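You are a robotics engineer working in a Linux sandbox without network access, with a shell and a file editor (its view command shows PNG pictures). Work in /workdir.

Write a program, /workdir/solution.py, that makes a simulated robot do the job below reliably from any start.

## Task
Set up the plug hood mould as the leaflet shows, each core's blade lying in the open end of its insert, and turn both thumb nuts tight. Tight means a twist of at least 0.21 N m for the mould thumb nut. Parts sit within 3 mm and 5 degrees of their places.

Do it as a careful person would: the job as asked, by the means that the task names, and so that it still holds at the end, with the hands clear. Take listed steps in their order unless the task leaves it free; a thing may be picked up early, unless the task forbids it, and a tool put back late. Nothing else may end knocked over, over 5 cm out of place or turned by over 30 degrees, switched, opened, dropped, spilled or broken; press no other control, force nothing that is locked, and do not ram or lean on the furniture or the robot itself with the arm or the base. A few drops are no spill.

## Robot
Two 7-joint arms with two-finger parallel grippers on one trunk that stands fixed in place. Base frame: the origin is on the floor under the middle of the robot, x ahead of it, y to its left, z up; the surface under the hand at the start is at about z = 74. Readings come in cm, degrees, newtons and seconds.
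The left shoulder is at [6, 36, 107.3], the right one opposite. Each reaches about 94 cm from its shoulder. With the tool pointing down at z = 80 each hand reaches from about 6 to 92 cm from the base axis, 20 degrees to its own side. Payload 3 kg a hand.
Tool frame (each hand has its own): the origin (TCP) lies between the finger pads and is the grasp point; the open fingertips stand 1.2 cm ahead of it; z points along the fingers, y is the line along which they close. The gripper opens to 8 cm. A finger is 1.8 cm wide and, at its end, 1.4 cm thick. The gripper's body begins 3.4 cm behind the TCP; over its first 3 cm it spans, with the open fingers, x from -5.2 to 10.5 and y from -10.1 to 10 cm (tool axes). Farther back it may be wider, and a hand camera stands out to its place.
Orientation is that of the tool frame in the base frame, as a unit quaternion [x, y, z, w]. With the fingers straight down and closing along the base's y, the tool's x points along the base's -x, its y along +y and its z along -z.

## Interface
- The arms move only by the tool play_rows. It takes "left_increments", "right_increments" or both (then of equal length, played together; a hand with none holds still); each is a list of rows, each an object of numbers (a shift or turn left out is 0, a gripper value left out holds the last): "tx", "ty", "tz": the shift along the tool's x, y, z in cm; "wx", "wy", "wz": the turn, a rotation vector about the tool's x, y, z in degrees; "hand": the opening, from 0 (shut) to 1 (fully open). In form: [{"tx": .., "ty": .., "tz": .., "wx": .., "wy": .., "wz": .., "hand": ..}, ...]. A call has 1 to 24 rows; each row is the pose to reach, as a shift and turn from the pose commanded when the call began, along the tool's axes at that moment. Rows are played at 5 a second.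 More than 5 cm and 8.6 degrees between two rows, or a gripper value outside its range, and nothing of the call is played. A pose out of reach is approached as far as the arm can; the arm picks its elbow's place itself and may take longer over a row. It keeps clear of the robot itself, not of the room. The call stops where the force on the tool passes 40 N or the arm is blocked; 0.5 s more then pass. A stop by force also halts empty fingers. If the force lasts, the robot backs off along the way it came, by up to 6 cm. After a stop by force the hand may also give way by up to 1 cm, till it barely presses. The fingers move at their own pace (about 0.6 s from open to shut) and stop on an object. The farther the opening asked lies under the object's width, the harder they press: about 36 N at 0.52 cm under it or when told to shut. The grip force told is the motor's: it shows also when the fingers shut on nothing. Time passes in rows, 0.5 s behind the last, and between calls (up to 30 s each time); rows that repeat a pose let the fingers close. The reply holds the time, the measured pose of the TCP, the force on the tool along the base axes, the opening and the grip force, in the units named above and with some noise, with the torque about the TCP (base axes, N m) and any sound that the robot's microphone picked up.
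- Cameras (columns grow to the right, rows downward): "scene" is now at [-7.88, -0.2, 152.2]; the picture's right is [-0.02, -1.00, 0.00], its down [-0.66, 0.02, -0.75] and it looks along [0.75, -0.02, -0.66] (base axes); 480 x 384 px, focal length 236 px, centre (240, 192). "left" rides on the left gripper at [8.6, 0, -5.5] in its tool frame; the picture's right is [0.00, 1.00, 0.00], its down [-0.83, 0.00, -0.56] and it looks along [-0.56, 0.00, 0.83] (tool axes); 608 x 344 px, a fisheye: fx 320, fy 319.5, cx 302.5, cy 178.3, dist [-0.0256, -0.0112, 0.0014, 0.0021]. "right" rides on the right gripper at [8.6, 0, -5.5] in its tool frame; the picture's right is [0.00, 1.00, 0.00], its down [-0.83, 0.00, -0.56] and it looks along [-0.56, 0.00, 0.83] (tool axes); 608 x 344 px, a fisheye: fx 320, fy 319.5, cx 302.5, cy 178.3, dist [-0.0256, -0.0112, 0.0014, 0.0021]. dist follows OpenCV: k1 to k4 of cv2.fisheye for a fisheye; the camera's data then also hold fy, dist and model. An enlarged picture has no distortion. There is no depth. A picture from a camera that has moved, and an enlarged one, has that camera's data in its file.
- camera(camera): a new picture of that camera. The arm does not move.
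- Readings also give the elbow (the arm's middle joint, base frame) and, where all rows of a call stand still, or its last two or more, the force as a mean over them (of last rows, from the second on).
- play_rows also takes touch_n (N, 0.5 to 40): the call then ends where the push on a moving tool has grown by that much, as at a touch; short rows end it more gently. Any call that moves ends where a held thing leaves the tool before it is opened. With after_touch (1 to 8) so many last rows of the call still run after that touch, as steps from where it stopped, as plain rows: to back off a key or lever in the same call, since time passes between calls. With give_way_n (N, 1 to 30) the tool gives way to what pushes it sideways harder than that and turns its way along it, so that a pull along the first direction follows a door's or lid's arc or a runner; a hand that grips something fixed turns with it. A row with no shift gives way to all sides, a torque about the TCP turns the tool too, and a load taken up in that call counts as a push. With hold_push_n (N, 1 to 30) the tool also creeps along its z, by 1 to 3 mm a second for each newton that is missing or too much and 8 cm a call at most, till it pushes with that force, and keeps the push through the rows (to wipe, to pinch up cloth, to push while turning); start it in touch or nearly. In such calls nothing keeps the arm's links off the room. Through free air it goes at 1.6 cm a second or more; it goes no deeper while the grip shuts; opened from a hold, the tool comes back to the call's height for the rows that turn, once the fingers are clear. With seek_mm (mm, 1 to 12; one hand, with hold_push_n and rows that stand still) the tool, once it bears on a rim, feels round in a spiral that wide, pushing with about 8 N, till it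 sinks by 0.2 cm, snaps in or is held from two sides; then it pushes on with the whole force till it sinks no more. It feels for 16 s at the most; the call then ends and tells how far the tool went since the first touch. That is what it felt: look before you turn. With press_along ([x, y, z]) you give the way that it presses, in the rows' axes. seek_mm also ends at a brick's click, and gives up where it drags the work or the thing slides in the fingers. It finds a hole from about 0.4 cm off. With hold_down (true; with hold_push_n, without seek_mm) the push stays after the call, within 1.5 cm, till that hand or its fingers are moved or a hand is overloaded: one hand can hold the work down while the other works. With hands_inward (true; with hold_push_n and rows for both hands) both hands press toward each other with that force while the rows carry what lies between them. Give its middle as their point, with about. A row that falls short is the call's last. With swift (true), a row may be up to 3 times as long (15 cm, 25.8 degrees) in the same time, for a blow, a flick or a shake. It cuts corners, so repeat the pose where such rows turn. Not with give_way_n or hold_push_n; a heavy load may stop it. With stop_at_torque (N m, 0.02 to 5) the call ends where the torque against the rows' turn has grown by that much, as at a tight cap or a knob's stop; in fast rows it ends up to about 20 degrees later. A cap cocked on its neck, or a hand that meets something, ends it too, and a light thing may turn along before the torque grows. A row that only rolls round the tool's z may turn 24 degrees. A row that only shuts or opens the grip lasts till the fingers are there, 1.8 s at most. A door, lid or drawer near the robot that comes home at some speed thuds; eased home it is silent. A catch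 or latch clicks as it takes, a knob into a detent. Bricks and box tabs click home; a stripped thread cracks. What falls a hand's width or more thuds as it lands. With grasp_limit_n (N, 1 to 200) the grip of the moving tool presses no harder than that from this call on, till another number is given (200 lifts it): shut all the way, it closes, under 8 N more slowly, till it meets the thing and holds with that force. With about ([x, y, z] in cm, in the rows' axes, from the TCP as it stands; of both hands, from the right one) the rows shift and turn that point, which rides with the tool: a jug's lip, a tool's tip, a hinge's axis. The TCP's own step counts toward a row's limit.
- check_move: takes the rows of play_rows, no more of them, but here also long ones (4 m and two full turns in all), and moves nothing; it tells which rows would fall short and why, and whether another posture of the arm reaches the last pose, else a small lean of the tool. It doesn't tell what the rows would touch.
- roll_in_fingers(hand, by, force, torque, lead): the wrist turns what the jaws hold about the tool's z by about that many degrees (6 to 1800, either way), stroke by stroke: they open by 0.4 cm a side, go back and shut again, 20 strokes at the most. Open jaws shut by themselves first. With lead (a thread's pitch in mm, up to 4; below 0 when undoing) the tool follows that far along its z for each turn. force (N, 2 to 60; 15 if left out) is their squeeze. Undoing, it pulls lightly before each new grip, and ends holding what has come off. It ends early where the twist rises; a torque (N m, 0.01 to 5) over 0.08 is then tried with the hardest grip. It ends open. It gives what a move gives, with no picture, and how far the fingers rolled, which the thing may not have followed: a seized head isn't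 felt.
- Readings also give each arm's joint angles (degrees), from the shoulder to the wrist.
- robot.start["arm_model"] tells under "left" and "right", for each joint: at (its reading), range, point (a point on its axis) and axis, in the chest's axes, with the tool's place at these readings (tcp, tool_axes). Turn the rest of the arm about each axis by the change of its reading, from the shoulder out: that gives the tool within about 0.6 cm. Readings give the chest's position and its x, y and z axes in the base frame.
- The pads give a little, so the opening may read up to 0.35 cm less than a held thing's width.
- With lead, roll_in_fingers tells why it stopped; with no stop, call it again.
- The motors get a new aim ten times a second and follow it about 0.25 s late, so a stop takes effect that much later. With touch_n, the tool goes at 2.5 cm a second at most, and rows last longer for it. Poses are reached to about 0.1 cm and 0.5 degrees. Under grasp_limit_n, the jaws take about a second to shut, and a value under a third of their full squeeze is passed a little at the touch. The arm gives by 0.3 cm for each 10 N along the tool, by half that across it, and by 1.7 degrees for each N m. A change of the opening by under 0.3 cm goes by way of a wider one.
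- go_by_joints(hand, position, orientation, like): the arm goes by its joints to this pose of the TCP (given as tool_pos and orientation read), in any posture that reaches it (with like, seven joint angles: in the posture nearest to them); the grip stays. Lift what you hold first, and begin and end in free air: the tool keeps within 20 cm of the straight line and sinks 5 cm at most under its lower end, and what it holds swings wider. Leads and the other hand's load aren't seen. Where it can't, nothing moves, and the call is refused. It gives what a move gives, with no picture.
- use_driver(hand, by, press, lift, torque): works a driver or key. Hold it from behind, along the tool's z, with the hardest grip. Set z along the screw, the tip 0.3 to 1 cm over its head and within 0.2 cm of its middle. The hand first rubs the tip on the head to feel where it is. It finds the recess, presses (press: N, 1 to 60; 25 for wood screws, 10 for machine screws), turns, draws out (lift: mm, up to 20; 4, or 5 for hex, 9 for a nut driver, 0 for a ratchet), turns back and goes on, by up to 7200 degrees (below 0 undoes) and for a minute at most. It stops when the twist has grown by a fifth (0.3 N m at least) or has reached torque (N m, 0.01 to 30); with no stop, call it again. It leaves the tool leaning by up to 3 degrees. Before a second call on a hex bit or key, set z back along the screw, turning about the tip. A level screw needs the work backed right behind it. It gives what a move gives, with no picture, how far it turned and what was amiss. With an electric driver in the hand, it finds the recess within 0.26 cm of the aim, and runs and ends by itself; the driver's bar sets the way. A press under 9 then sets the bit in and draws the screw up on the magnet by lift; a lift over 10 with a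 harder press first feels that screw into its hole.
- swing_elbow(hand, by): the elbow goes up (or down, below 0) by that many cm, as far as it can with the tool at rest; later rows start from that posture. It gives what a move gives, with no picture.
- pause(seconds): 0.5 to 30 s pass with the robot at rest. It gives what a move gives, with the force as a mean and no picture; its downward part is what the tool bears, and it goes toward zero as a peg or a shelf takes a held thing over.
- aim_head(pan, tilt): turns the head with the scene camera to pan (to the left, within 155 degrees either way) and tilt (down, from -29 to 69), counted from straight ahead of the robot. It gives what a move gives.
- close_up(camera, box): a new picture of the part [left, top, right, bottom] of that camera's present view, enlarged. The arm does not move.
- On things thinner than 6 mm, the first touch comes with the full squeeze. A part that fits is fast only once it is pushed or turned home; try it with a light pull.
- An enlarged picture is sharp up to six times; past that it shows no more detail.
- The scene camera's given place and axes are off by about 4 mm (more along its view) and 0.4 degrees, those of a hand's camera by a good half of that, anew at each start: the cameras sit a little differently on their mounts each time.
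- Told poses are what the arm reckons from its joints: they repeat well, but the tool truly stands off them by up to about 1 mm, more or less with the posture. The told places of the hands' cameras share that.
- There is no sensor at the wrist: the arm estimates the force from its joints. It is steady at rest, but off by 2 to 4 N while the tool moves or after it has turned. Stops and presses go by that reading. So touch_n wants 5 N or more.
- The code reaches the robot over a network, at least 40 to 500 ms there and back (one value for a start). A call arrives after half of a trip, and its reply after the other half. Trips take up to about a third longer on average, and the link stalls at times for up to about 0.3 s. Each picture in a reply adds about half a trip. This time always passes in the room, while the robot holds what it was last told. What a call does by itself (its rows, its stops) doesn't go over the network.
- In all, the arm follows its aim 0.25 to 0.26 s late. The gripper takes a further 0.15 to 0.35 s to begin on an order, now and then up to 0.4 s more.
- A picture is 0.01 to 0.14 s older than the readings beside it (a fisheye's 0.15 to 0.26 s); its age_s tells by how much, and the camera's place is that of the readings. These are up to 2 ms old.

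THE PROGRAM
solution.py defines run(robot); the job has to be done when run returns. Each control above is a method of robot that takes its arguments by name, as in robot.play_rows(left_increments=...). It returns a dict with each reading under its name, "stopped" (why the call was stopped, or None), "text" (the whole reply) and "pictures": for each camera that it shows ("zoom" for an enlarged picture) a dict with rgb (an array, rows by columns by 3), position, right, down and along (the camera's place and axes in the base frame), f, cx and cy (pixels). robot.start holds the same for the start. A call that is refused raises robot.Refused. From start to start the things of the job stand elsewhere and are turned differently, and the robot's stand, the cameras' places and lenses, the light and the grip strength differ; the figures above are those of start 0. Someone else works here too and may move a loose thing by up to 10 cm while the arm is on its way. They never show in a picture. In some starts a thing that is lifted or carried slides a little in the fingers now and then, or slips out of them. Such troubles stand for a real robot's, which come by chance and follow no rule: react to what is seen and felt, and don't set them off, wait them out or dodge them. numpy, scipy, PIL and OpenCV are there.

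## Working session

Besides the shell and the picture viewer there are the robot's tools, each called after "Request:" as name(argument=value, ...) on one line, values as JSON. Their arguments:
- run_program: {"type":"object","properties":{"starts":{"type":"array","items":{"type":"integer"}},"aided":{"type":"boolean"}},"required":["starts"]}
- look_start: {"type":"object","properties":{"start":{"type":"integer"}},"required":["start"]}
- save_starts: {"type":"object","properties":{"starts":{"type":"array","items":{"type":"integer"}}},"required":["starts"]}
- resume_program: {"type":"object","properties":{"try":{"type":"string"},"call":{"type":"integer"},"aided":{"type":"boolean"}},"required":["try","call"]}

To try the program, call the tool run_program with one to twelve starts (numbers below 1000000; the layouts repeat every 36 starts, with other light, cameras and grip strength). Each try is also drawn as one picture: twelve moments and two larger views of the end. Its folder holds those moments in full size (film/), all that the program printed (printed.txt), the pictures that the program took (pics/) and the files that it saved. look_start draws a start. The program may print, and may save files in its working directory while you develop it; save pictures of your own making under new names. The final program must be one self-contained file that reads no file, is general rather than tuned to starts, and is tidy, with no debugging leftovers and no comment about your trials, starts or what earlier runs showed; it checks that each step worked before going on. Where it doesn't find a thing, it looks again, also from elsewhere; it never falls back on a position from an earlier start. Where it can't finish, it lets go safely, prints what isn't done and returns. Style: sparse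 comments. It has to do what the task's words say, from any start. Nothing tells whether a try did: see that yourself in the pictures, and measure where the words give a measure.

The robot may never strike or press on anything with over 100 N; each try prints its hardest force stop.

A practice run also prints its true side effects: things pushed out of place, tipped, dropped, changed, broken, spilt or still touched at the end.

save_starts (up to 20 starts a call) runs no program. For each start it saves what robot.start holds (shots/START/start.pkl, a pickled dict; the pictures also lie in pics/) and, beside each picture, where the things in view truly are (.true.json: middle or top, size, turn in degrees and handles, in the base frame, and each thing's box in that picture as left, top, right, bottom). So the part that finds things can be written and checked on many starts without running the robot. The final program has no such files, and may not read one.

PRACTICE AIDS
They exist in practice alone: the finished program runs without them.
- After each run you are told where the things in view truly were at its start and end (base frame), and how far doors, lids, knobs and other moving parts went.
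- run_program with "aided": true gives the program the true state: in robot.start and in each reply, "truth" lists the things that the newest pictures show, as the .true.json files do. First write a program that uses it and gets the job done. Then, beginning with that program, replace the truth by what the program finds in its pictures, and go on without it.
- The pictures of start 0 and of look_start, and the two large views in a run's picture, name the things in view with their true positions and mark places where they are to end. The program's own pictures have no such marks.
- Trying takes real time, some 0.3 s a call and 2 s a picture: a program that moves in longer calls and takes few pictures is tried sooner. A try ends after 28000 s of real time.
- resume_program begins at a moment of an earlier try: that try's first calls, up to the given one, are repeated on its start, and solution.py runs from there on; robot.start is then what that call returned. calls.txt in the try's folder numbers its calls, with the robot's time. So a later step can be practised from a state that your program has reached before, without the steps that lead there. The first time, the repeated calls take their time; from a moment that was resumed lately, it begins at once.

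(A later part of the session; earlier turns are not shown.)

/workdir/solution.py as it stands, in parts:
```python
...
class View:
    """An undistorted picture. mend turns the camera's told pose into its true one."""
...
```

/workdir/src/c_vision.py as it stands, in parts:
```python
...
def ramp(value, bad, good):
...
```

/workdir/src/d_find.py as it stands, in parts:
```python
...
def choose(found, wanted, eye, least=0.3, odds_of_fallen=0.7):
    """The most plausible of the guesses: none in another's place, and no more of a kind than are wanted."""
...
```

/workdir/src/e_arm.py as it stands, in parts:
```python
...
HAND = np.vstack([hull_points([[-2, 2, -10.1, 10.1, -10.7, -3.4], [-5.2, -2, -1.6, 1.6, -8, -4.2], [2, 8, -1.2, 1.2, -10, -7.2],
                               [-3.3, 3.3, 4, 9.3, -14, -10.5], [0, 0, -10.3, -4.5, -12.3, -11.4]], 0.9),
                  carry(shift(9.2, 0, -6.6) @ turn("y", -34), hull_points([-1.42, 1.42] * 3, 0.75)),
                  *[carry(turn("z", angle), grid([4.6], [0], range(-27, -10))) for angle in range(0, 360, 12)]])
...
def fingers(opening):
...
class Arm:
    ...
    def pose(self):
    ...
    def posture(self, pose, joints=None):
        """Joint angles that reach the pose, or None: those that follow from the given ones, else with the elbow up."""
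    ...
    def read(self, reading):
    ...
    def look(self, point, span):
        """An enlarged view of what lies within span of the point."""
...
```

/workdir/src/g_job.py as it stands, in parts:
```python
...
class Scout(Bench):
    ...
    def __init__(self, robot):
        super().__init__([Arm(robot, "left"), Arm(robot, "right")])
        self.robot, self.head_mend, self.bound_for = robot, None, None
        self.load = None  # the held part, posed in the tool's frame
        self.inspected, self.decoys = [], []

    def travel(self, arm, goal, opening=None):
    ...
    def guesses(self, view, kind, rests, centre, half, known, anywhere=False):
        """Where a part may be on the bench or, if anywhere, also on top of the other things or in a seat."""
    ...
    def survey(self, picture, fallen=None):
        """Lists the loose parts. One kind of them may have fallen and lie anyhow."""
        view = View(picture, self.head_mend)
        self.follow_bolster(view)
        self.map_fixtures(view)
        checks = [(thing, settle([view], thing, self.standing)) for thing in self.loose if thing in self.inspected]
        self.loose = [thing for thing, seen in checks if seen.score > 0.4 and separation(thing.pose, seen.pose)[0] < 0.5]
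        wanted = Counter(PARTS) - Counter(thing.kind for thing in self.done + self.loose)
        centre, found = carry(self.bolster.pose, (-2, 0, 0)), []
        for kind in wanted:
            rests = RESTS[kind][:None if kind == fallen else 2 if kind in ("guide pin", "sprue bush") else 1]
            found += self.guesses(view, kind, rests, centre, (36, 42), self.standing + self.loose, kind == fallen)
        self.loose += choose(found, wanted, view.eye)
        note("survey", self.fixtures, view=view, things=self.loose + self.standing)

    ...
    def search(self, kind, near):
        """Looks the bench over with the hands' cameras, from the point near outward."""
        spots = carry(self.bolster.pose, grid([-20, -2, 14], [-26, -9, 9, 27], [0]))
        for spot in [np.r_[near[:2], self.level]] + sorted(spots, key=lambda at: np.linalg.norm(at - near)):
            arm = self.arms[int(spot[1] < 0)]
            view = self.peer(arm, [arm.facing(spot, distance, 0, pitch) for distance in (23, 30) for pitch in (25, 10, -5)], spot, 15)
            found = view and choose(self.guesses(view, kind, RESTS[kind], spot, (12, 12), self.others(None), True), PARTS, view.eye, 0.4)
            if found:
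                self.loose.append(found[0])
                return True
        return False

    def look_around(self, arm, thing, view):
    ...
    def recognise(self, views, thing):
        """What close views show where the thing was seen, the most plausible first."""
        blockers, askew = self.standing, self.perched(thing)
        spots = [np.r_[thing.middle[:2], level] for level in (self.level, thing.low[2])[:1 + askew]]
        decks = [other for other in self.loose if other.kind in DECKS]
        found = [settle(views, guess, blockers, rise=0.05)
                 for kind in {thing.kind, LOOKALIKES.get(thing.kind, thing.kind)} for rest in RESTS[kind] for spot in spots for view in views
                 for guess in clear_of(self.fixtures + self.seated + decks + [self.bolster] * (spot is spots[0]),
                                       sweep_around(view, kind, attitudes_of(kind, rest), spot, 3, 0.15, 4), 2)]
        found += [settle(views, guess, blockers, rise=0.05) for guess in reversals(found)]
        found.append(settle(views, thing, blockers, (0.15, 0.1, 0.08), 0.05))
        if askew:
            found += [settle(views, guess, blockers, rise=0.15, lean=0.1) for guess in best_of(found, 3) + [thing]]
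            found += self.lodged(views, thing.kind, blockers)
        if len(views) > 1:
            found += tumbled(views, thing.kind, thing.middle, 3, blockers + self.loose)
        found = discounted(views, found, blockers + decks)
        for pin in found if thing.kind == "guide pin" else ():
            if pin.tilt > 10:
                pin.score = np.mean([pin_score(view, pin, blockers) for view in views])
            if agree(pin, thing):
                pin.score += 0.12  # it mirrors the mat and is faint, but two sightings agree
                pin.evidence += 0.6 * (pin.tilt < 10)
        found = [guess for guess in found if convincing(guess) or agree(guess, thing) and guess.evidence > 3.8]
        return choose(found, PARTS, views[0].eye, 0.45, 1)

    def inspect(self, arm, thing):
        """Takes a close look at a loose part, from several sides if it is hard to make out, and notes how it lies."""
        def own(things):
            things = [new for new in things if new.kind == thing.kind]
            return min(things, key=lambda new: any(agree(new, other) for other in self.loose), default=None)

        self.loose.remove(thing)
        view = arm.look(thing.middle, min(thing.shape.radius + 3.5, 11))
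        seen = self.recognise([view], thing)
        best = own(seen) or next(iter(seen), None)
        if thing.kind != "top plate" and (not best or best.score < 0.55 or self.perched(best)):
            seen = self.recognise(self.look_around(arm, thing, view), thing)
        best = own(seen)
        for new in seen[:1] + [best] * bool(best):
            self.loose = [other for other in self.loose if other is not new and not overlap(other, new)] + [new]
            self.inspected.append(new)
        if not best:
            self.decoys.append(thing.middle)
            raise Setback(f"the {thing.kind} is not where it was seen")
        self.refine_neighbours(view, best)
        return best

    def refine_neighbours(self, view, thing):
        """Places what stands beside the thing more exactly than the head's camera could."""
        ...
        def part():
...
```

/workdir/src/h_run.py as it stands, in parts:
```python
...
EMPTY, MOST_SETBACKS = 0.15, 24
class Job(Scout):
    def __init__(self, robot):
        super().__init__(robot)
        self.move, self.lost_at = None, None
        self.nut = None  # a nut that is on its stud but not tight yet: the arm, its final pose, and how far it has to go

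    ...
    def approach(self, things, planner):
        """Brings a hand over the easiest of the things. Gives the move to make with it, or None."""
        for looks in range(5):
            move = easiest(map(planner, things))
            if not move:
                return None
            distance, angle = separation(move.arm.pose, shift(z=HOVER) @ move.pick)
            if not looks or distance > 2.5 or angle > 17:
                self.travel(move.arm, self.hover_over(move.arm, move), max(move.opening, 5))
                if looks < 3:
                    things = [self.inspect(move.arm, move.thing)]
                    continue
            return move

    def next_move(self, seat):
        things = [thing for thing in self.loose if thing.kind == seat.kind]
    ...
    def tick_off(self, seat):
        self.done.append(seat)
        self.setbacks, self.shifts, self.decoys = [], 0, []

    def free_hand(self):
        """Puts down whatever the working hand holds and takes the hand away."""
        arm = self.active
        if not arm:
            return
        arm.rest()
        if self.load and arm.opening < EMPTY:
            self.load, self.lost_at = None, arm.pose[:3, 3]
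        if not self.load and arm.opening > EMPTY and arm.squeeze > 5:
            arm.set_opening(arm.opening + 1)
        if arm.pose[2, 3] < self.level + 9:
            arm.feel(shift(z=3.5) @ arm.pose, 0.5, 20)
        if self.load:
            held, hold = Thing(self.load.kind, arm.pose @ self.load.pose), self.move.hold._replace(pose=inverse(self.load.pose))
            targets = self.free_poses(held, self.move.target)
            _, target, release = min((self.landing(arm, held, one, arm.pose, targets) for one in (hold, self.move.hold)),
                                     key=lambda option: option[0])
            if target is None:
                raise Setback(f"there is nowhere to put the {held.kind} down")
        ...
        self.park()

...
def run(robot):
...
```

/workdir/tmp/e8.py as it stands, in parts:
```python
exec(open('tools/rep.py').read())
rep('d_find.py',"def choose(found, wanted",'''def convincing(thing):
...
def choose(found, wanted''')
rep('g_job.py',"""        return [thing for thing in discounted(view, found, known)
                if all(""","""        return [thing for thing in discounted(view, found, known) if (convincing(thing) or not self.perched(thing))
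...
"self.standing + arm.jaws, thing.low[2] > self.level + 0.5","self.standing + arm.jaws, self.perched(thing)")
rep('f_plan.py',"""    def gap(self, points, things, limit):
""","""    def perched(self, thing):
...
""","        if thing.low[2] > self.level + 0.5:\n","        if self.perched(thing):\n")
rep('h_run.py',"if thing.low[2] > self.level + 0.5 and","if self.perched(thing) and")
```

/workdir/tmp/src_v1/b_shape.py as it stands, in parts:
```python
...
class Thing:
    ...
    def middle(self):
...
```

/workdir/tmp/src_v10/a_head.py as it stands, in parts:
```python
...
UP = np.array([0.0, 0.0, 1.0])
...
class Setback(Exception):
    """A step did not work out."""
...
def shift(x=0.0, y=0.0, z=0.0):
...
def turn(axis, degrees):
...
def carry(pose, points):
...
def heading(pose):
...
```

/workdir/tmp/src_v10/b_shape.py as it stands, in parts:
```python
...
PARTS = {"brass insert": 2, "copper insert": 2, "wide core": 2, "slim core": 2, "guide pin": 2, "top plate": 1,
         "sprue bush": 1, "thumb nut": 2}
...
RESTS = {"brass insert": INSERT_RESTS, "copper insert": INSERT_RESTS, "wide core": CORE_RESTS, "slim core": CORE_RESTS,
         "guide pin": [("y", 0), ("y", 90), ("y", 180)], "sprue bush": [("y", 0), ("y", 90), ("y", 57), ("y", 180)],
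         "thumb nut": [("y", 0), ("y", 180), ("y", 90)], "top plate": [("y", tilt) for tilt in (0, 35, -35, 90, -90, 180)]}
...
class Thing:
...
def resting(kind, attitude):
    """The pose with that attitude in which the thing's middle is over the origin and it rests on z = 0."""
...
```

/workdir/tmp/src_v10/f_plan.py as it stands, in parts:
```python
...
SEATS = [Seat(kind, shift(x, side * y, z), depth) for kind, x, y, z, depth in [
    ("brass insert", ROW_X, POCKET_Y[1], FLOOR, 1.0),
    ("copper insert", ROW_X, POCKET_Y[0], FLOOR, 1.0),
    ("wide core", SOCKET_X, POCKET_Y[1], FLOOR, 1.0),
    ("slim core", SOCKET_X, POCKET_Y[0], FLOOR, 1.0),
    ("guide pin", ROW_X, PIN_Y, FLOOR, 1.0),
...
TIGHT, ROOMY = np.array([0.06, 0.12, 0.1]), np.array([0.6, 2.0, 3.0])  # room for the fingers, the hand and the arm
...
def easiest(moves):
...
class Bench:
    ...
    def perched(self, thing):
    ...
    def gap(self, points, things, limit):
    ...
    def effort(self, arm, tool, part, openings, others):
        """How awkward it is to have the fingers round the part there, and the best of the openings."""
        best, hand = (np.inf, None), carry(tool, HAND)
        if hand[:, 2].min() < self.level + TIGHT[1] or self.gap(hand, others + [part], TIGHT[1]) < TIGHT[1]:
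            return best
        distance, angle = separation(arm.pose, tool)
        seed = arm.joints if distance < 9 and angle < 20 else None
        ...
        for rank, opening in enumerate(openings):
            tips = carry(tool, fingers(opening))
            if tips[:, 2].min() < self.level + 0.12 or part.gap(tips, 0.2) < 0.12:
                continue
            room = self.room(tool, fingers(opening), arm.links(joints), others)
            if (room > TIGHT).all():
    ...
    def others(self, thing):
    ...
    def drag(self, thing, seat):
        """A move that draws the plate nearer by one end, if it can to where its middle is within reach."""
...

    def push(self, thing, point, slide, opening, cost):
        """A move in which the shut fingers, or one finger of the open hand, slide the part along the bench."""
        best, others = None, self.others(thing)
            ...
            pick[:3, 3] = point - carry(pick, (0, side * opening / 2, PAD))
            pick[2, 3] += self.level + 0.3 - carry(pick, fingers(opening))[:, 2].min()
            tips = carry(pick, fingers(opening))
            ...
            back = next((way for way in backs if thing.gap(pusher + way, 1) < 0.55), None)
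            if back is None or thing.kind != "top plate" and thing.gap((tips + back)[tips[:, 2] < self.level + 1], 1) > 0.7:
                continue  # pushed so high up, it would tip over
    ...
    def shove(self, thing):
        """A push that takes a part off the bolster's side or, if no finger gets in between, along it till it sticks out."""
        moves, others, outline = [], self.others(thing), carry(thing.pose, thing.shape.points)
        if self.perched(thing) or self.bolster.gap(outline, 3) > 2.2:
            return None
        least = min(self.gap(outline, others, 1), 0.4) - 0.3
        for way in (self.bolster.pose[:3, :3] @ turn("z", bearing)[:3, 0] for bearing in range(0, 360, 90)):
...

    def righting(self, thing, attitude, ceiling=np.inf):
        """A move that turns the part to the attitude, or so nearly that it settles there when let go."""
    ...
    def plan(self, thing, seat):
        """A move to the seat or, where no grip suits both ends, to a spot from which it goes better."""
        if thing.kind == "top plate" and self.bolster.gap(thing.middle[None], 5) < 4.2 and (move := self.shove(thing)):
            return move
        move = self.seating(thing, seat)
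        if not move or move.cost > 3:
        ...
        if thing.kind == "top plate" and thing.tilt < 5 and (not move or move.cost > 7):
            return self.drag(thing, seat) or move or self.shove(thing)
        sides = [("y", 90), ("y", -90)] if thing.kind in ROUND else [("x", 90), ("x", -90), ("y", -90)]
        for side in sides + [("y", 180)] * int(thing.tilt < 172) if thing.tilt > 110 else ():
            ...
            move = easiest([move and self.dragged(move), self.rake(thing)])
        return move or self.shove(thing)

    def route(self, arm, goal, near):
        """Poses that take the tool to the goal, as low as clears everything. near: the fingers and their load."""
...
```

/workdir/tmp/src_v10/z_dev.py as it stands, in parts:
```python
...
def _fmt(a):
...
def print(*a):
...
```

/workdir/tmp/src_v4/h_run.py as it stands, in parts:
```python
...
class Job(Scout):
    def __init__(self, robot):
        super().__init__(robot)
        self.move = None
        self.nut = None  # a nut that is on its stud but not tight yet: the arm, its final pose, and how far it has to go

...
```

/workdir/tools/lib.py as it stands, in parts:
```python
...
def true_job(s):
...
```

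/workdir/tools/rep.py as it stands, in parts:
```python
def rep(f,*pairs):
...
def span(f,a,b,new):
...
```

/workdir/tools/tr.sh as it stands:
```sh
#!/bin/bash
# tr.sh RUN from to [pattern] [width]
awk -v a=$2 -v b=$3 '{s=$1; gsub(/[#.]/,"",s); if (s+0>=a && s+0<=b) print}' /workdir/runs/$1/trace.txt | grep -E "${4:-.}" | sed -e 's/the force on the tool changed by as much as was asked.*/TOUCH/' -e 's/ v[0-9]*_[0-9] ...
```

```bash
cd /workdir && cat > tmp/e.py <<'E'
exec(open('tools/rep.py').read())
rep('g_job.py','''            found = view and choose(self.guesses(view, kind, RESTS[kind], spot, (12, 12), self.others(None), True), PARTS, view.eye, 0.4)
            if found:
                self.loose.append(found[0])
                return True
        return False
''','''            found = self.guesses(view, kind, RESTS[kind], spot, (12, 12), self.others(None), True) if view else []
            if any(self.inspect(arm, thing) for thing in found and choose(found, PARTS, view.eye, 0.36)):
                return True
        return False
''',
'''        self.loose.remove(thing)
        view = arm.look(thing.middle, min(''','''        self.loose = [other for other in self.loose if other is not thing]
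        view = arm.look(thing.middle, min(''',
'''        if not best:
            self.decoys.append(thing.middle)
            raise Setback(f"the {thing.kind} is not where it was seen")
        self.refine_neighbours(view, best)
        return best
''','''        if best:
            self.refine_neighbours(view, best)
        else:
            self.decoys.append(thing.middle)
        return best
''',
'''from several sides if it is hard to make out, and notes how it lies."""''','''from several sides if it is hard to make out. Gives it as seen, or None."""''',
'''views[0].eye, 0.45, 1)''','''views[0].eye, 0.45 if len(views) == 1 else 0.4, 1)''',
'''        checks = [(thing, settle''','''        trail = [thing.middle for thing in self.loose if thing.kind == fallen and thing.score > 0.48]
        checks = [(thing, settle''',
'''        self.loose += choose(found, wanted, view.eye)
''','''        for thing in found if self.lost_at is not None else ():
            if thing.kind == fallen and all(np.linalg.norm(thing.middle - at) > 1.5 for at in trail):
                odds = 1 - 0.3 * ramp(np.hypot(*(thing.middle - self.lost_at)[:2]), 15, 30)
                thing.score, thing.evidence = thing.score * odds, thing.evidence * odds
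        self.loose += choose(found, wanted, view.eye)
''')
rep('h_run.py','''                    things = [self.inspect(move.arm, move.thing)]
                    continue
''','''                    things = [self.inspect(move.arm, move.thing)]
                    if not things[0]:
                        raise Setback(f"the {move.thing.kind} is not where it was seen")
                    continue
''',
'''        if self.load and arm.opening < EMPTY:
''','''        if arm.opening < EMPTY:
''',
'''        self.setbacks, self.shifts, self.decoys = [], 0, []
''','''        self.setbacks, self.shifts, self.decoys = [], 0, []
        if all(other.kind != seat.kind for other in SEATS[len(self.done):]):
            self.lost_at = None
''',
'''        self.move, self.lost_at = None, None
''','''        self.move = None
''')
rep('g_job.py','''        self.inspected, self.decoys = [], []
''','''        self.inspected, self.decoys, self.lost_at = [], [], None
''')
E
python3 tmp/e.py; tools/tr.sh 031_start240 715 826 'plan|inspect|Setback|TOUCH|stopp|search|load|aim|TEST' 290;  tools/tr.sh 031_start238 140 215 'plan|inspect|Setback|TOUCH|stopp|search|load|aim|TEST' 290
```

```text
#720 plan thumb nut[56.67 -6.44 74.73] h0 t0 s0.73 e8.7 {0.07 0.06 -0.07 h0 T0} thumb nut@-10.8 -> Move(left c0.80 w3.0 hc0.0 open5.2/4.2 pick y0 l0 end y-45 l0 SEAT sl0 at[0.  0.  1.4]) (0.4s) 
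#720 plan thumb nut[82.38 -8.05 74.73] h0 t0 s0.71 e8.0 {-0.12 0.05 -0.07 h0 T0} thumb nut@-10.8 -> Move(right c3.66 w3.0 hc0.0 open5.2/4.2 pick y15 l7 end y15 l8 SHIFT sl0 at[0.  0.  1.4]) (0.3s) 
#723 inspect left thumb nut[56.67 -6.44 74.73] h0 t0 s0.73 e8.7 {0.07 0.06 -0.07 h0 T0} -> thumb nut[56.67 -6.42 74.71] h0 t0 s0.68 e7.8 {0.07 0.08 -0.09 h0 T0} (0.2s) 
#723 plan thumb nut[56.67 -6.42 74.71] h0 t0 s0.68 e7.8 {0.07 0.08 -0.09 h0 T0} thumb nut@-10.8 -> Move(left c0.61 w3.0 hc0.0 open5.2/4.2 pick y0 l0 end y-45 l0 SEAT sl0 at[0.  0.  1.4]) (0.3s) 
#740 plan thumb nut[82.39 -8.05 74.73] h0 t0 s0.71 e8.0 {-0.11 0.05 -0.07 h0 T0} thumb nut@-10.8 -> Move(right c3.66 w3.0 hc0.0 open5.2/4.2 pick y15 l7 end y15 l8 SHIFT sl0 at[0.  0.  1.4]) (0.3s) 
#743 inspect right thumb nut[82.39 -8.05 74.73] h0 t0 s0.71 e8.0 {-0.11 0.05 -0.07 h0 T0} -> thumb nut[82.52 -8.06 74.74] h-0 t0 s0.66 e7.4 {0.02 0.04 -0.06 h0 T0} (0.2s) 
#743 plan thumb nut[82.52 -8.06 74.74] h-0 t0 s0.66 e7.4 {0.02 0.04 -0.06 h0 T0} thumb nut@-10.8 -> Move(right c3.36 w3.0 hc0.0 open5.2/4.2 pick y15 l8 end y15 l8 SHIFT sl0 at[0.  0.  1.4]) (0.3s) 
#752 load [-0.02  0.03  0.    0.07  0.09 -0.01] 0.705 slid [-0.02  0.04  0.    0.2   0.44 -0.03] 0.701 thumb nut[45.06 -2.97 76.21] h15 t0 s0.70 e0.0 {0.06 0.03 -0.09 h0 T0}
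#756 plan thumb nut[45.04 -2.91 74.73] h15 t0 s0.00 e0.0 {0.04 0.09 -0.07 h0 T0} thumb nut@-10.8 -> Move(right c0.10 w3.0 hc0.0 open5.2/4.2 pick y15 l0 end y45 l0 SEAT sl0 at[0.  0.  1.4]) (0.1s) 
#758 inspect right thumb nut[45.04 -2.91 74.73] h15 t0 s0.00 e0.0 {0.04 0.09 -0.07 h0 T0} -> thumb nut[45.05 -2.99 74.73] h15 t0 s0.63 e7.0 {0.05 0.01 -0.07 h0 T0} (0.3s) 
#758 plan thumb nut[45.05 -2.99 74.73] h15 t0 s0.63 e7.0 {0.05 0.01 -0.07 h0 T0} thumb nut@-10.8 -> Move(right c0.08 w3.0 hc0.0 open5.2/4.2 pick y15 l0 end y45 l0 SEAT sl0 at[0.  0.  1.4]) (0.1s) 
#766 load [-0.09 -0.02  0.01  0.05  0.19 -0.  ] 0.650 slid [-0.23 -0.03  0.11  0.12 -0.29  0.  ] 0.684 thumb nut[ 64.41 -11.69  82.96] h45 t0 s0.65 e0.0 {0.11 0.11 -0.14 h0 T1}
#766 aim [ 0.02 -0.01  0.01  0.04 -0.1   0.23] [0.63 1.  ]
   .768 play r n20 {'touch_n': 7} t1660 [64.32, -11.84, 82.29] F [1.0, -0.2, 0.5] w 2.9 32.8 q [10, 35, 13, 109, -12, 37, -15] stopped in row 12 (right hand): TOUCH
   .769 play r n15 {'touch_n': 7} t1662 [64.28, -11.86, 82.29] F [-0.8, 0.3, 0.4] w 2.9 32.8 q [10, 35, 13, 109, -12, 37, -15] stopped in row 5 (right hand): TOUCH
#810 aim [ 0.   -0.    0.01  0.08 -0.01  0.03] [0.72 1.  ]
#819 plan thumb nut[61.02 -9.38 77.85] h-1 t90 s0.58 e5.4 {0.02 0.02 -0.05 h0 T90} thumb nut@10.8 -> None (68.0s) 
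#825 plan thumb nut[61.01 -9.37 77.85] h-1 t90 s0.46 e3.3 {0.01 0.03 -0.05 h0 T90} thumb nut@10.8 -> None (69.7s) 
#143 plan copper insert[68.51 -7.68 75.  ] h91 t180 s0.78 e5.2 {WRONG 0.01 -0.08 -0.20 h0 T90} copper insert@-1.8 -> Move(right c10.67 w4.0 hc2.2 open6.2/5.2 pick y-179 l31 end y90 l53 SHIFT sl8 at[0.  0.6 0. ]) (2.9s) 
#143 plan copper insert[45.01 -9.15 75.  ] h-15 t0 s0.00 e0.0 {0.01 -0.05 -0.00 h0 T0} copper insert@-1.8 -> Move(right c1.69 w4.0 hc0.6 open6.2/5.2 pick y75 l0 end y91 l0 SEAT sl0 at[0.  0.  2.1]) (0.2s) 
#145 inspect right copper insert[45.01 -9.15 75.  ] h-15 t0 s0.00 e0.0 {0.01 -0.05 -0.00 h0 T0} -> copper insert[45.02 -9.11 74.99] h-15 t0 s0.78 e15.3 {0.02 -0.01 -0.01 h0 T0} (0.7s) 
#145 plan copper insert[45.02 -9.11 74.99] h-15 t0 s0.78 e15.3 {0.02 -0.01 -0.01 h0 T0} copper insert@-1.8 -> Move(right c1.50 w4.0 hc0.6 open6.2/5.2 pick y75 l0 end y91 l0 SEAT sl0 at[0.  0.  2.1]) (0.2s) 
#153 load [-0.03  0.01  0.03  0.06 -0.1   0.  ] 0.736 slid [-0.06  0.01  0.06  0.12 -0.21  0.04] 0.746 copper insert[ 64.38 -12.73  78.43] h0 t0 s0.74 e0.0 {0.08 0.07 -0.07 h0 T0}
#153 aim [ 0.03 -0.07 -0.03 -0.02 -0.03 -0.09] [0.8 1. ]
#158 aim [ 0.02 -0.04  0.05 -0.1  -0.01 -0.13] [0.87 1.  ]
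#158 plan copper insert[68.51 -7.68 75.  ] h91 t180 s0.78 e5.2 {WRONG 0.01 -0.08 -0.20 h0 T90} copper insert@1.8 -> Move(right c9.68 w4.0 hc2.2 open6.2/5.2 pick y-179 l31 end y15 l45 SHIFT sl8 at[0.  0.6 0. ]) (2.8s) 
#162 !! inspect right copper insert[68.51 -7.68 75.  ] h91 t180 s0.78 e5.2 {WRONG 0.01 -0.08 -0.20 h0 T90} SETBACK: the copper insert is not where it was seen 
#172 plan copper insert[ 85.05 -48.7   76.  ] h63 t90 s0.48 e3.3 {WRONG 20.75 -35.90 -0.40 h0 T0} copper insert@1.8 -> None (6.1s) 
#178 plan copper insert[85.1 24.4 75. ] h-86 t180 s0.32 e3.4 {WRONG 16.60 32.00 -0.20 h0 T90} copper insert@1.8 -> Move(left c10.57 w4.0 hc2.4 open6.2/5.2 pick y4 l38 end y45 l52 SHIFT sl0 at[ 0.   1.2 -0.6]) (2.2s) 
#181 !! inspect left copper insert[85.1 24.4 75. ] h-86 t180 s0.32 e3.4 {WRONG 16.60 32.00 -0.20 h0 T90} SETBACK: the copper insert is not where it was seen 
#194 search copper insert [65.51 -0.96 85.1 ] -> True (2.1s) 
#194 plan copper insert[68.52 -7.68 75.  ] h91 t180 s0.59 e3.0 {WRONG 0.02 -0.08 -0.20 h0 T90} copper insert@1.8 -> Move(right c9.89 w4.0 hc2.2 open6.2/5.2 pick y-179 l31 end y15 l45 SHIFT sl8 at[0.  0.6 0. ]) (2.5s) 
#198 !! inspect right copper insert[68.52 -7.68 75.  ] h91 t180 s0.59 e3.0 {WRONG 0.02 -0.08 -0.20 h0 T90} SETBACK: the copper insert is not where it was seen 
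#208 plan copper insert[70.44 16.7  75.  ] h-88 t180 s0.33 e3.6 {WRONG 1.94 24.30 -0.20 h0 T90} copper insert@1.8 -> Move(right c7.09 w4.0 hc0.8 open6.2/5.2 pick y2 l30 end y90 l53 SHIFT sl0 at[0.  1.2 0. ]) (1.9s) 
#211 !! inspect right copper insert[70.44 16.7  75.  ] h-88 t180 s0.33 e3.6 {WRONG 1.94 24.30 -0.20 h0 T90} SETBACK: the copper insert is not where it was seen 
```

```bash
cd /workdir && cat > tmp/e.py <<'E'
exec(open('tools/rep.py').read())
rep('f_plan.py','''    def push(self, thing, point, slide, opening, cost):
        """A move in which the shut fingers, or one finger of the open hand, slide the part along the bench."""''',
'''    def push(self, thing, point, slide, opening, cost, height=0.3):
        """A move in which the shut fingers, or one finger of the open hand, slide the part along."""''',
'self.level + 0.3 - carry(pick','self.level + height - carry(pick',
'tips[:, 2] < self.level + 1], 1)','tips[:, 2] < self.level + height + 0.7], 1)',
'''        if self.perched(thing) or self.bolster.gap(outline, 3) > 2.2:
            return None
''','''        if self.bolster.gap(outline, 3) > 2.2:
            return None
''',
'''    def righting(self''','''    def dislodge(self, thing):
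        """A push that sweeps a part off what it has landed on."""
        others = [other for other in self.others(thing) if other.high[2] > thing.low[2] + 0.5 and other is not self.bolster]
        outline, tall = carry(thing.pose, thing.shape.points), thing.high[2] - thing.low[2]
        least = min(self.gap(outline, others, 1), 0.2) - 0.3
        slides = [4.5 * turn("z", heading(self.bolster.pose) + bearing)[:3, 0] for bearing in range(0, 360, 45)]
        return easiest(self.push(thing, thing.middle, slide, 0.2, 10 + slide[0] / 2 - depth, thing.high[2] - depth - self.level)
                       for slide in slides if all(self.gap(outline + part, others, 1) > least for part in np.linspace(0, slide, 10))
                       for depth in (0.3, 0.6, tall - 0.4))

    def righting(self''',
'''        if thing.kind == "top plate" and self.bolster.gap(thing.middle[None], 5) < 4.2 and (move := self.shove(thing)):
            return move
''','''        aloft = self.perched(thing)
        if thing.kind == "top plate" and not aloft and self.bolster.gap(thing.middle[None], 5) < 4.2 and (move := self.shove(thing)):
            return move
''',
'''            return self.drag(thing, seat) or move or self.shove(thing)
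''','''            return move if aloft else self.drag(thing, seat) or move or self.shove(thing)
''',
'''        return move or self.shove(thing)

    def route''','''        return move or (self.dislodge(thing) if aloft else self.shove(thing))

    def route''')
E
python3 tmp/e.py; cat > tmp/mc4.py <<'E'
# parts resting flat on the mould
exec(open('tools/lib.py').read())
rng=np.random.default_rng(int(sys.argv[1])); T0=time.time()
while time.time()-T0<420:
    s=int(rng.integers(36)); j=true_job(s); n=int(rng.choice([0,2,3,4,5,6,7,8,9,11,12,13,12,13])); j.done=SEATS[:n]; seat=SEATS[n]
    kinds=[x.kind for x in SEATS[n+1:]]; j.loose=[t for t in j.loose if t.kind in kinds and t.kind!=seat.kind]
    for a in j.arms:
        a.reading=dict(a.reading); a.reading[a.side+'_tool_pos']=a.home[:3,3]; a.reading[a.side+'_joint angles']=np.degrees(a.posture(a.home))
    for _ in range(200):
        rest=RESTS[seat.kind][rng.integers(len(RESTS[seat.kind]))]; top=n>10 and rng.random()<.15
        x,y=(rng.uniform(-.5,3.1) if top else rng.uniform(-4,4)),rng.uniform(-12,12)
        t=Thing(seat.kind,j.bolster.pose@shift(x,y,5 if top else 2.4)@resting(seat.kind,turn('z',rng.uniform(0,360))@turn(*rest)))
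        P=carry(t.pose,np.vstack([t.shape.points,t.shape.corners,t.shape.skin]))
        if j.gap(P,j.standing,1)>-.03 and not any(t.gap(carry(o.pose,np.vstack([o.shape.points,o.shape.corners])),1)<-.03 for o in j.standing): break
    j.loose.append(t); t0=time.time(); m=j.plan(t,seat)
    print(s,n,seat.kind,rest,'%.1f %.1f'%(x,y),'top'*top,_fmt(m)[:100],'%.0fs'%(time.time()-t0),flush=True)
E
export OMP_NUM_THREADS=1; (python3 tmp/mc4.py 0 > tmp/o0 2>&1 & python3 tmp/mc4.py 1 > tmp/o1 2>&1; wait); cat tmp/o0 tmp/o1 | wc -l;  cat tmp/o0 tmp/o1 | grep -v -E 'SHIFT|SEAT' | cut -c1-250
```

```text
Still running in the background as job /tmp/bash_jobs.1000/0bb9f4a6091d (pid 11932).
```

```bash
cd /workdir; cat tmp/o0 tmp/o1 | wc -l;  cat tmp/o0 tmp/o1 | grep -v -E 'SHIFT|SEAT' | cut -c1-250
```

```text
33
12 13 thumb nut ('y', 0) -2.7 9.0  None 429s
34 12 thumb nut ('y', 180) -1.9 8.2  None 129s
29 12 thumb nut ('y', 90) -3.1 -9.3  Move(right c9.15 w0.2 hc0.0 open0.2/0.2 pick y45 l0 end y45 l0 PUSH sl0 at[-2.07  1.59 -1.69]) 91s
```

```bash
cd /workdir; pkill -f mc4.py; cat > tmp/e.py <<'E'
exec(open('tools/rep.py').read())
rep('f_plan.py','''        best, hand = (np.inf, None), carry(tool, HAND)
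        if hand[:, 2].min() < self.level + TIGHT[1] or self.gap(hand, others + [part], TIGHT[1]) < TIGHT[1]:
            return best
''','''        def fits(opening):
            tips = carry(tool, fingers(opening))
            return tips[:, 2].min() >= self.level + 0.12 and self.gap(tips, others, 0.1) > TIGHT[0] and part.gap(tips, 0.2) >= 0.12

        best, hand = (np.inf, None), carry(tool, HAND)
        if (hand[:, 2].min() < self.level + TIGHT[1] or not any(map(fits, openings))
                or self.gap(hand, others + [part], TIGHT[1]) < TIGHT[1]):
            return best
''','''            tips = carry(tool, fingers(opening))
            if tips[:, 2].min() < self.level + 0.12 or part.gap(tips, 0.2) < 0.12:
                continue
''','''            if not fits(opening):
                continue
''')
E
python3 tmp/e.py; cat > tmp/q.py <<'E'
exec(open('tools/lib.py').read())
import cProfile,pstats
j=true_job(34); n=12; j.done=SEATS[:n]; seat=SEATS[n]; j.loose=[]
for a in j.arms:
    a.reading=dict(a.reading); a.reading[a.side+'_tool_pos']=a.home[:3,3]; a.reading[a.side+'_joint angles']=np.degrees(a.posture(a.home))
t=Thing(seat.kind,j.bolster.pose@shift(-1.9,8.2,2.4)@resting(seat.kind,turn('y',180))); j.loose.append(t)
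cProfile.run('print(j.plan(t,seat))','tmp/prof'); pstats.Stats('tmp/prof').sort_stats('cumtime').print_stats(14)
E
OMP_NUM_THREADS=1 python3 tmp/q.py | cut -c1-150 | tail -22
```

```text
         39505319 function calls (39269304 primitive calls) in 55.322 seconds

   Ordered by: cumulative time
   List reduced from 183 to 14 due to restriction <14>

   ncalls  tottime  percall  cumtime  percall filename:lineno(function)
        1    0.000    0.000   55.322   55.322 {built-in method builtins.exec}
        1    0.000    0.000   55.321   55.321 <string>:1(<module>)
        1    0.000    0.000   55.321   55.321 /workdir/src/f_plan.py:346(plan)
        9    0.003    0.000   54.621    6.069 /workdir/src/f_plan.py:253(relocation)
       10    0.201    0.020   53.322    5.332 /workdir/src/f_plan.py:198(transfer)
    35234    0.074    0.000   48.235    0.001 /workdir/src/f_plan.py:150(effort)
    30098    0.075    0.000   47.510    0.002 {built-in method builtins.any}
    88734    0.146    0.000   47.436    0.001 /workdir/src/f_plan.py:152(fits)
    95077    2.635    0.000   46.266    0.000 /workdir/src/f_plan.py:137(gap)
   445249    4.481    0.000   35.896    0.000 /workdir/src/b_shape.py:213(gap)
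   386293   13.038    0.000   22.158    0.000 /workdir/src/b_shape.py:77(gap)
  6586583   17.614    0.000   17.614    0.000 {method 'reduce' of 'numpy.ufunc' objects}
        3    0.000    0.000   13.901    4.634 /workdir/src/f_plan.py:337(righting)
  1351231    0.450    0.000    6.895    0.000 {method 'all' of 'numpy.ndarray' objects}
```

```bash
cd /workdir; cat > tmp/e.py <<'E'
exec(open('tools/rep.py').read())
span('f_plan.py','''        slides = [4.5 * turn("z", heading''','    def righting','''        ways = [turn("z", heading(self.bolster.pose) + bearing)[:3, 0] for bearing in range(0, 360, 45)]
        return easiest(self.push(thing, thing.middle + lever * np.cross(UP, way), 4.5 * way, 0.2, 10 + 2 * way[0] - depth + abs(lever),
                                 thing.high[2] - depth - self.level)
                       for way in ways if all(self.gap(outline + part, others, 1) > least for part in np.linspace(0, 4.5 * way, 10))
                       for depth in (0.3, 0.6, tall - 0.4) for lever in (0, -1.7, 1.7))

''')
E
python3 tmp/e.py; sed -i 's/<420/<300/' tmp/mc4.py; export OMP_NUM_THREADS=1; (timeout 500 python3 tmp/mc4.py 2 > tmp/o0 2>&1 & timeout 500 python3 tmp/mc4.py 3 > tmp/o1 2>&1; wait); cat tmp/o0 tmp/o1 | wc -l;  cat tmp/o0 tmp/o1 | grep -v -E 'SHIFT|SEAT' | cut -c1-250
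```

```text
137
18 9 guide pin ('y', 90) 3.2 8.0  Move(left c10.12 w0.2 hc0.0 open0.2/0.2 pick y-135 l30 end y-135 l30 PUSH sl0 at[-1.2   0.26 -2.06]) 10s
15 11 sprue bush ('y', 57) -3.6 9.2  Move(right c8.15 w0.2 hc0.0 open0.2/0.2 pick y135 l15 end y135 l15 PUSH sl0 at[-1.37 -2.8  -0.46]) 22s
16 9 guide pin ('y', 90) 1.9 9.2  Move(right c10.32 w0.2 hc0.0 open0.2/0.2 pick y90 l15 end y90 l15 PUSH sl0 at[-1.37 -2.63  2.58]) 9s
33 13 thumb nut ('y', 0) -2.7 -9.1  Move(left c11.67 w0.2 hc0.0 open0.2/0.2 pick y-180 l0 end y-180 l0 PUSH sl0 at[-3.79 -0.24  1.27]) 102s
13 12 thumb nut ('y', 180) -2.7 9.5  Move(left c11.62 w0.2 hc0.0 open0.2/0.2 pick y180 l0 end y180 l0 PUSH sl0 at[3.74 0.66 0.3 ]) 38s
28 11 sprue bush ('y', 57) -2.4 -10.7  Move(left c7.79 w0.2 hc0.0 open0.2/0.2 pick y-135 l0 end y-135 l0 PUSH sl0 at[-1.99  0.72 -1.77]) 19s
33 13 thumb nut ('y', 90) -2.3 -9.3  Move(right c9.33 w0.2 hc0.0 open0.2/0.2 pick y135 l0 end y135 l0 PUSH sl0 at[-2.07  3.28  1.67]) 23s
1 11 sprue bush ('y', 57) -3.0 10.0  Move(right c7.80 w0.2 hc0.0 open0.2/0.2 pick y135 l0 end y135 l0 PUSH sl0 at[-1.98 -1.25 -1.77]) 20s
8 11 sprue bush ('y', 90) -3.0 10.7  Move(right c8.07 w0.2 hc0.0 open0.2/0.2 pick y135 l0 end y135 l0 PUSH sl0 at[0.12 3.33 3.8 ]) 28s
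25 12 thumb nut ('y', 180) -2.5 -8.8  None 44s
9 12 thumb nut ('y', 180) -1.9 -8.6  None 39s
35 9 guide pin ('y', 90) -1.3 9.3  Move(left c9.90 w0.2 hc0.0 open0.2/0.2 pick y-90 l15 end y-90 l15 PUSH sl0 at[-1.07 -2.84  1.44]) 7s
28 8 guide pin ('y', 90) -2.1 -7.8  Move(left c7.89 w0.2 hc0.0 open0.2/0.2 pick y-90 l15 end y-90 l15 PUSH sl0 at[-0.87  0.2  -2.06]) 7s
5 13 thumb nut ('y', 180) -1.7 -7.9  None 43s
```

```bash
cd /workdir
tools/build.sh dev; cat tmp/hook_stress.py >> solution.py; python3 -m pyflakes solution.py 2>/dev/null | head
```

```text
2133 lines
```

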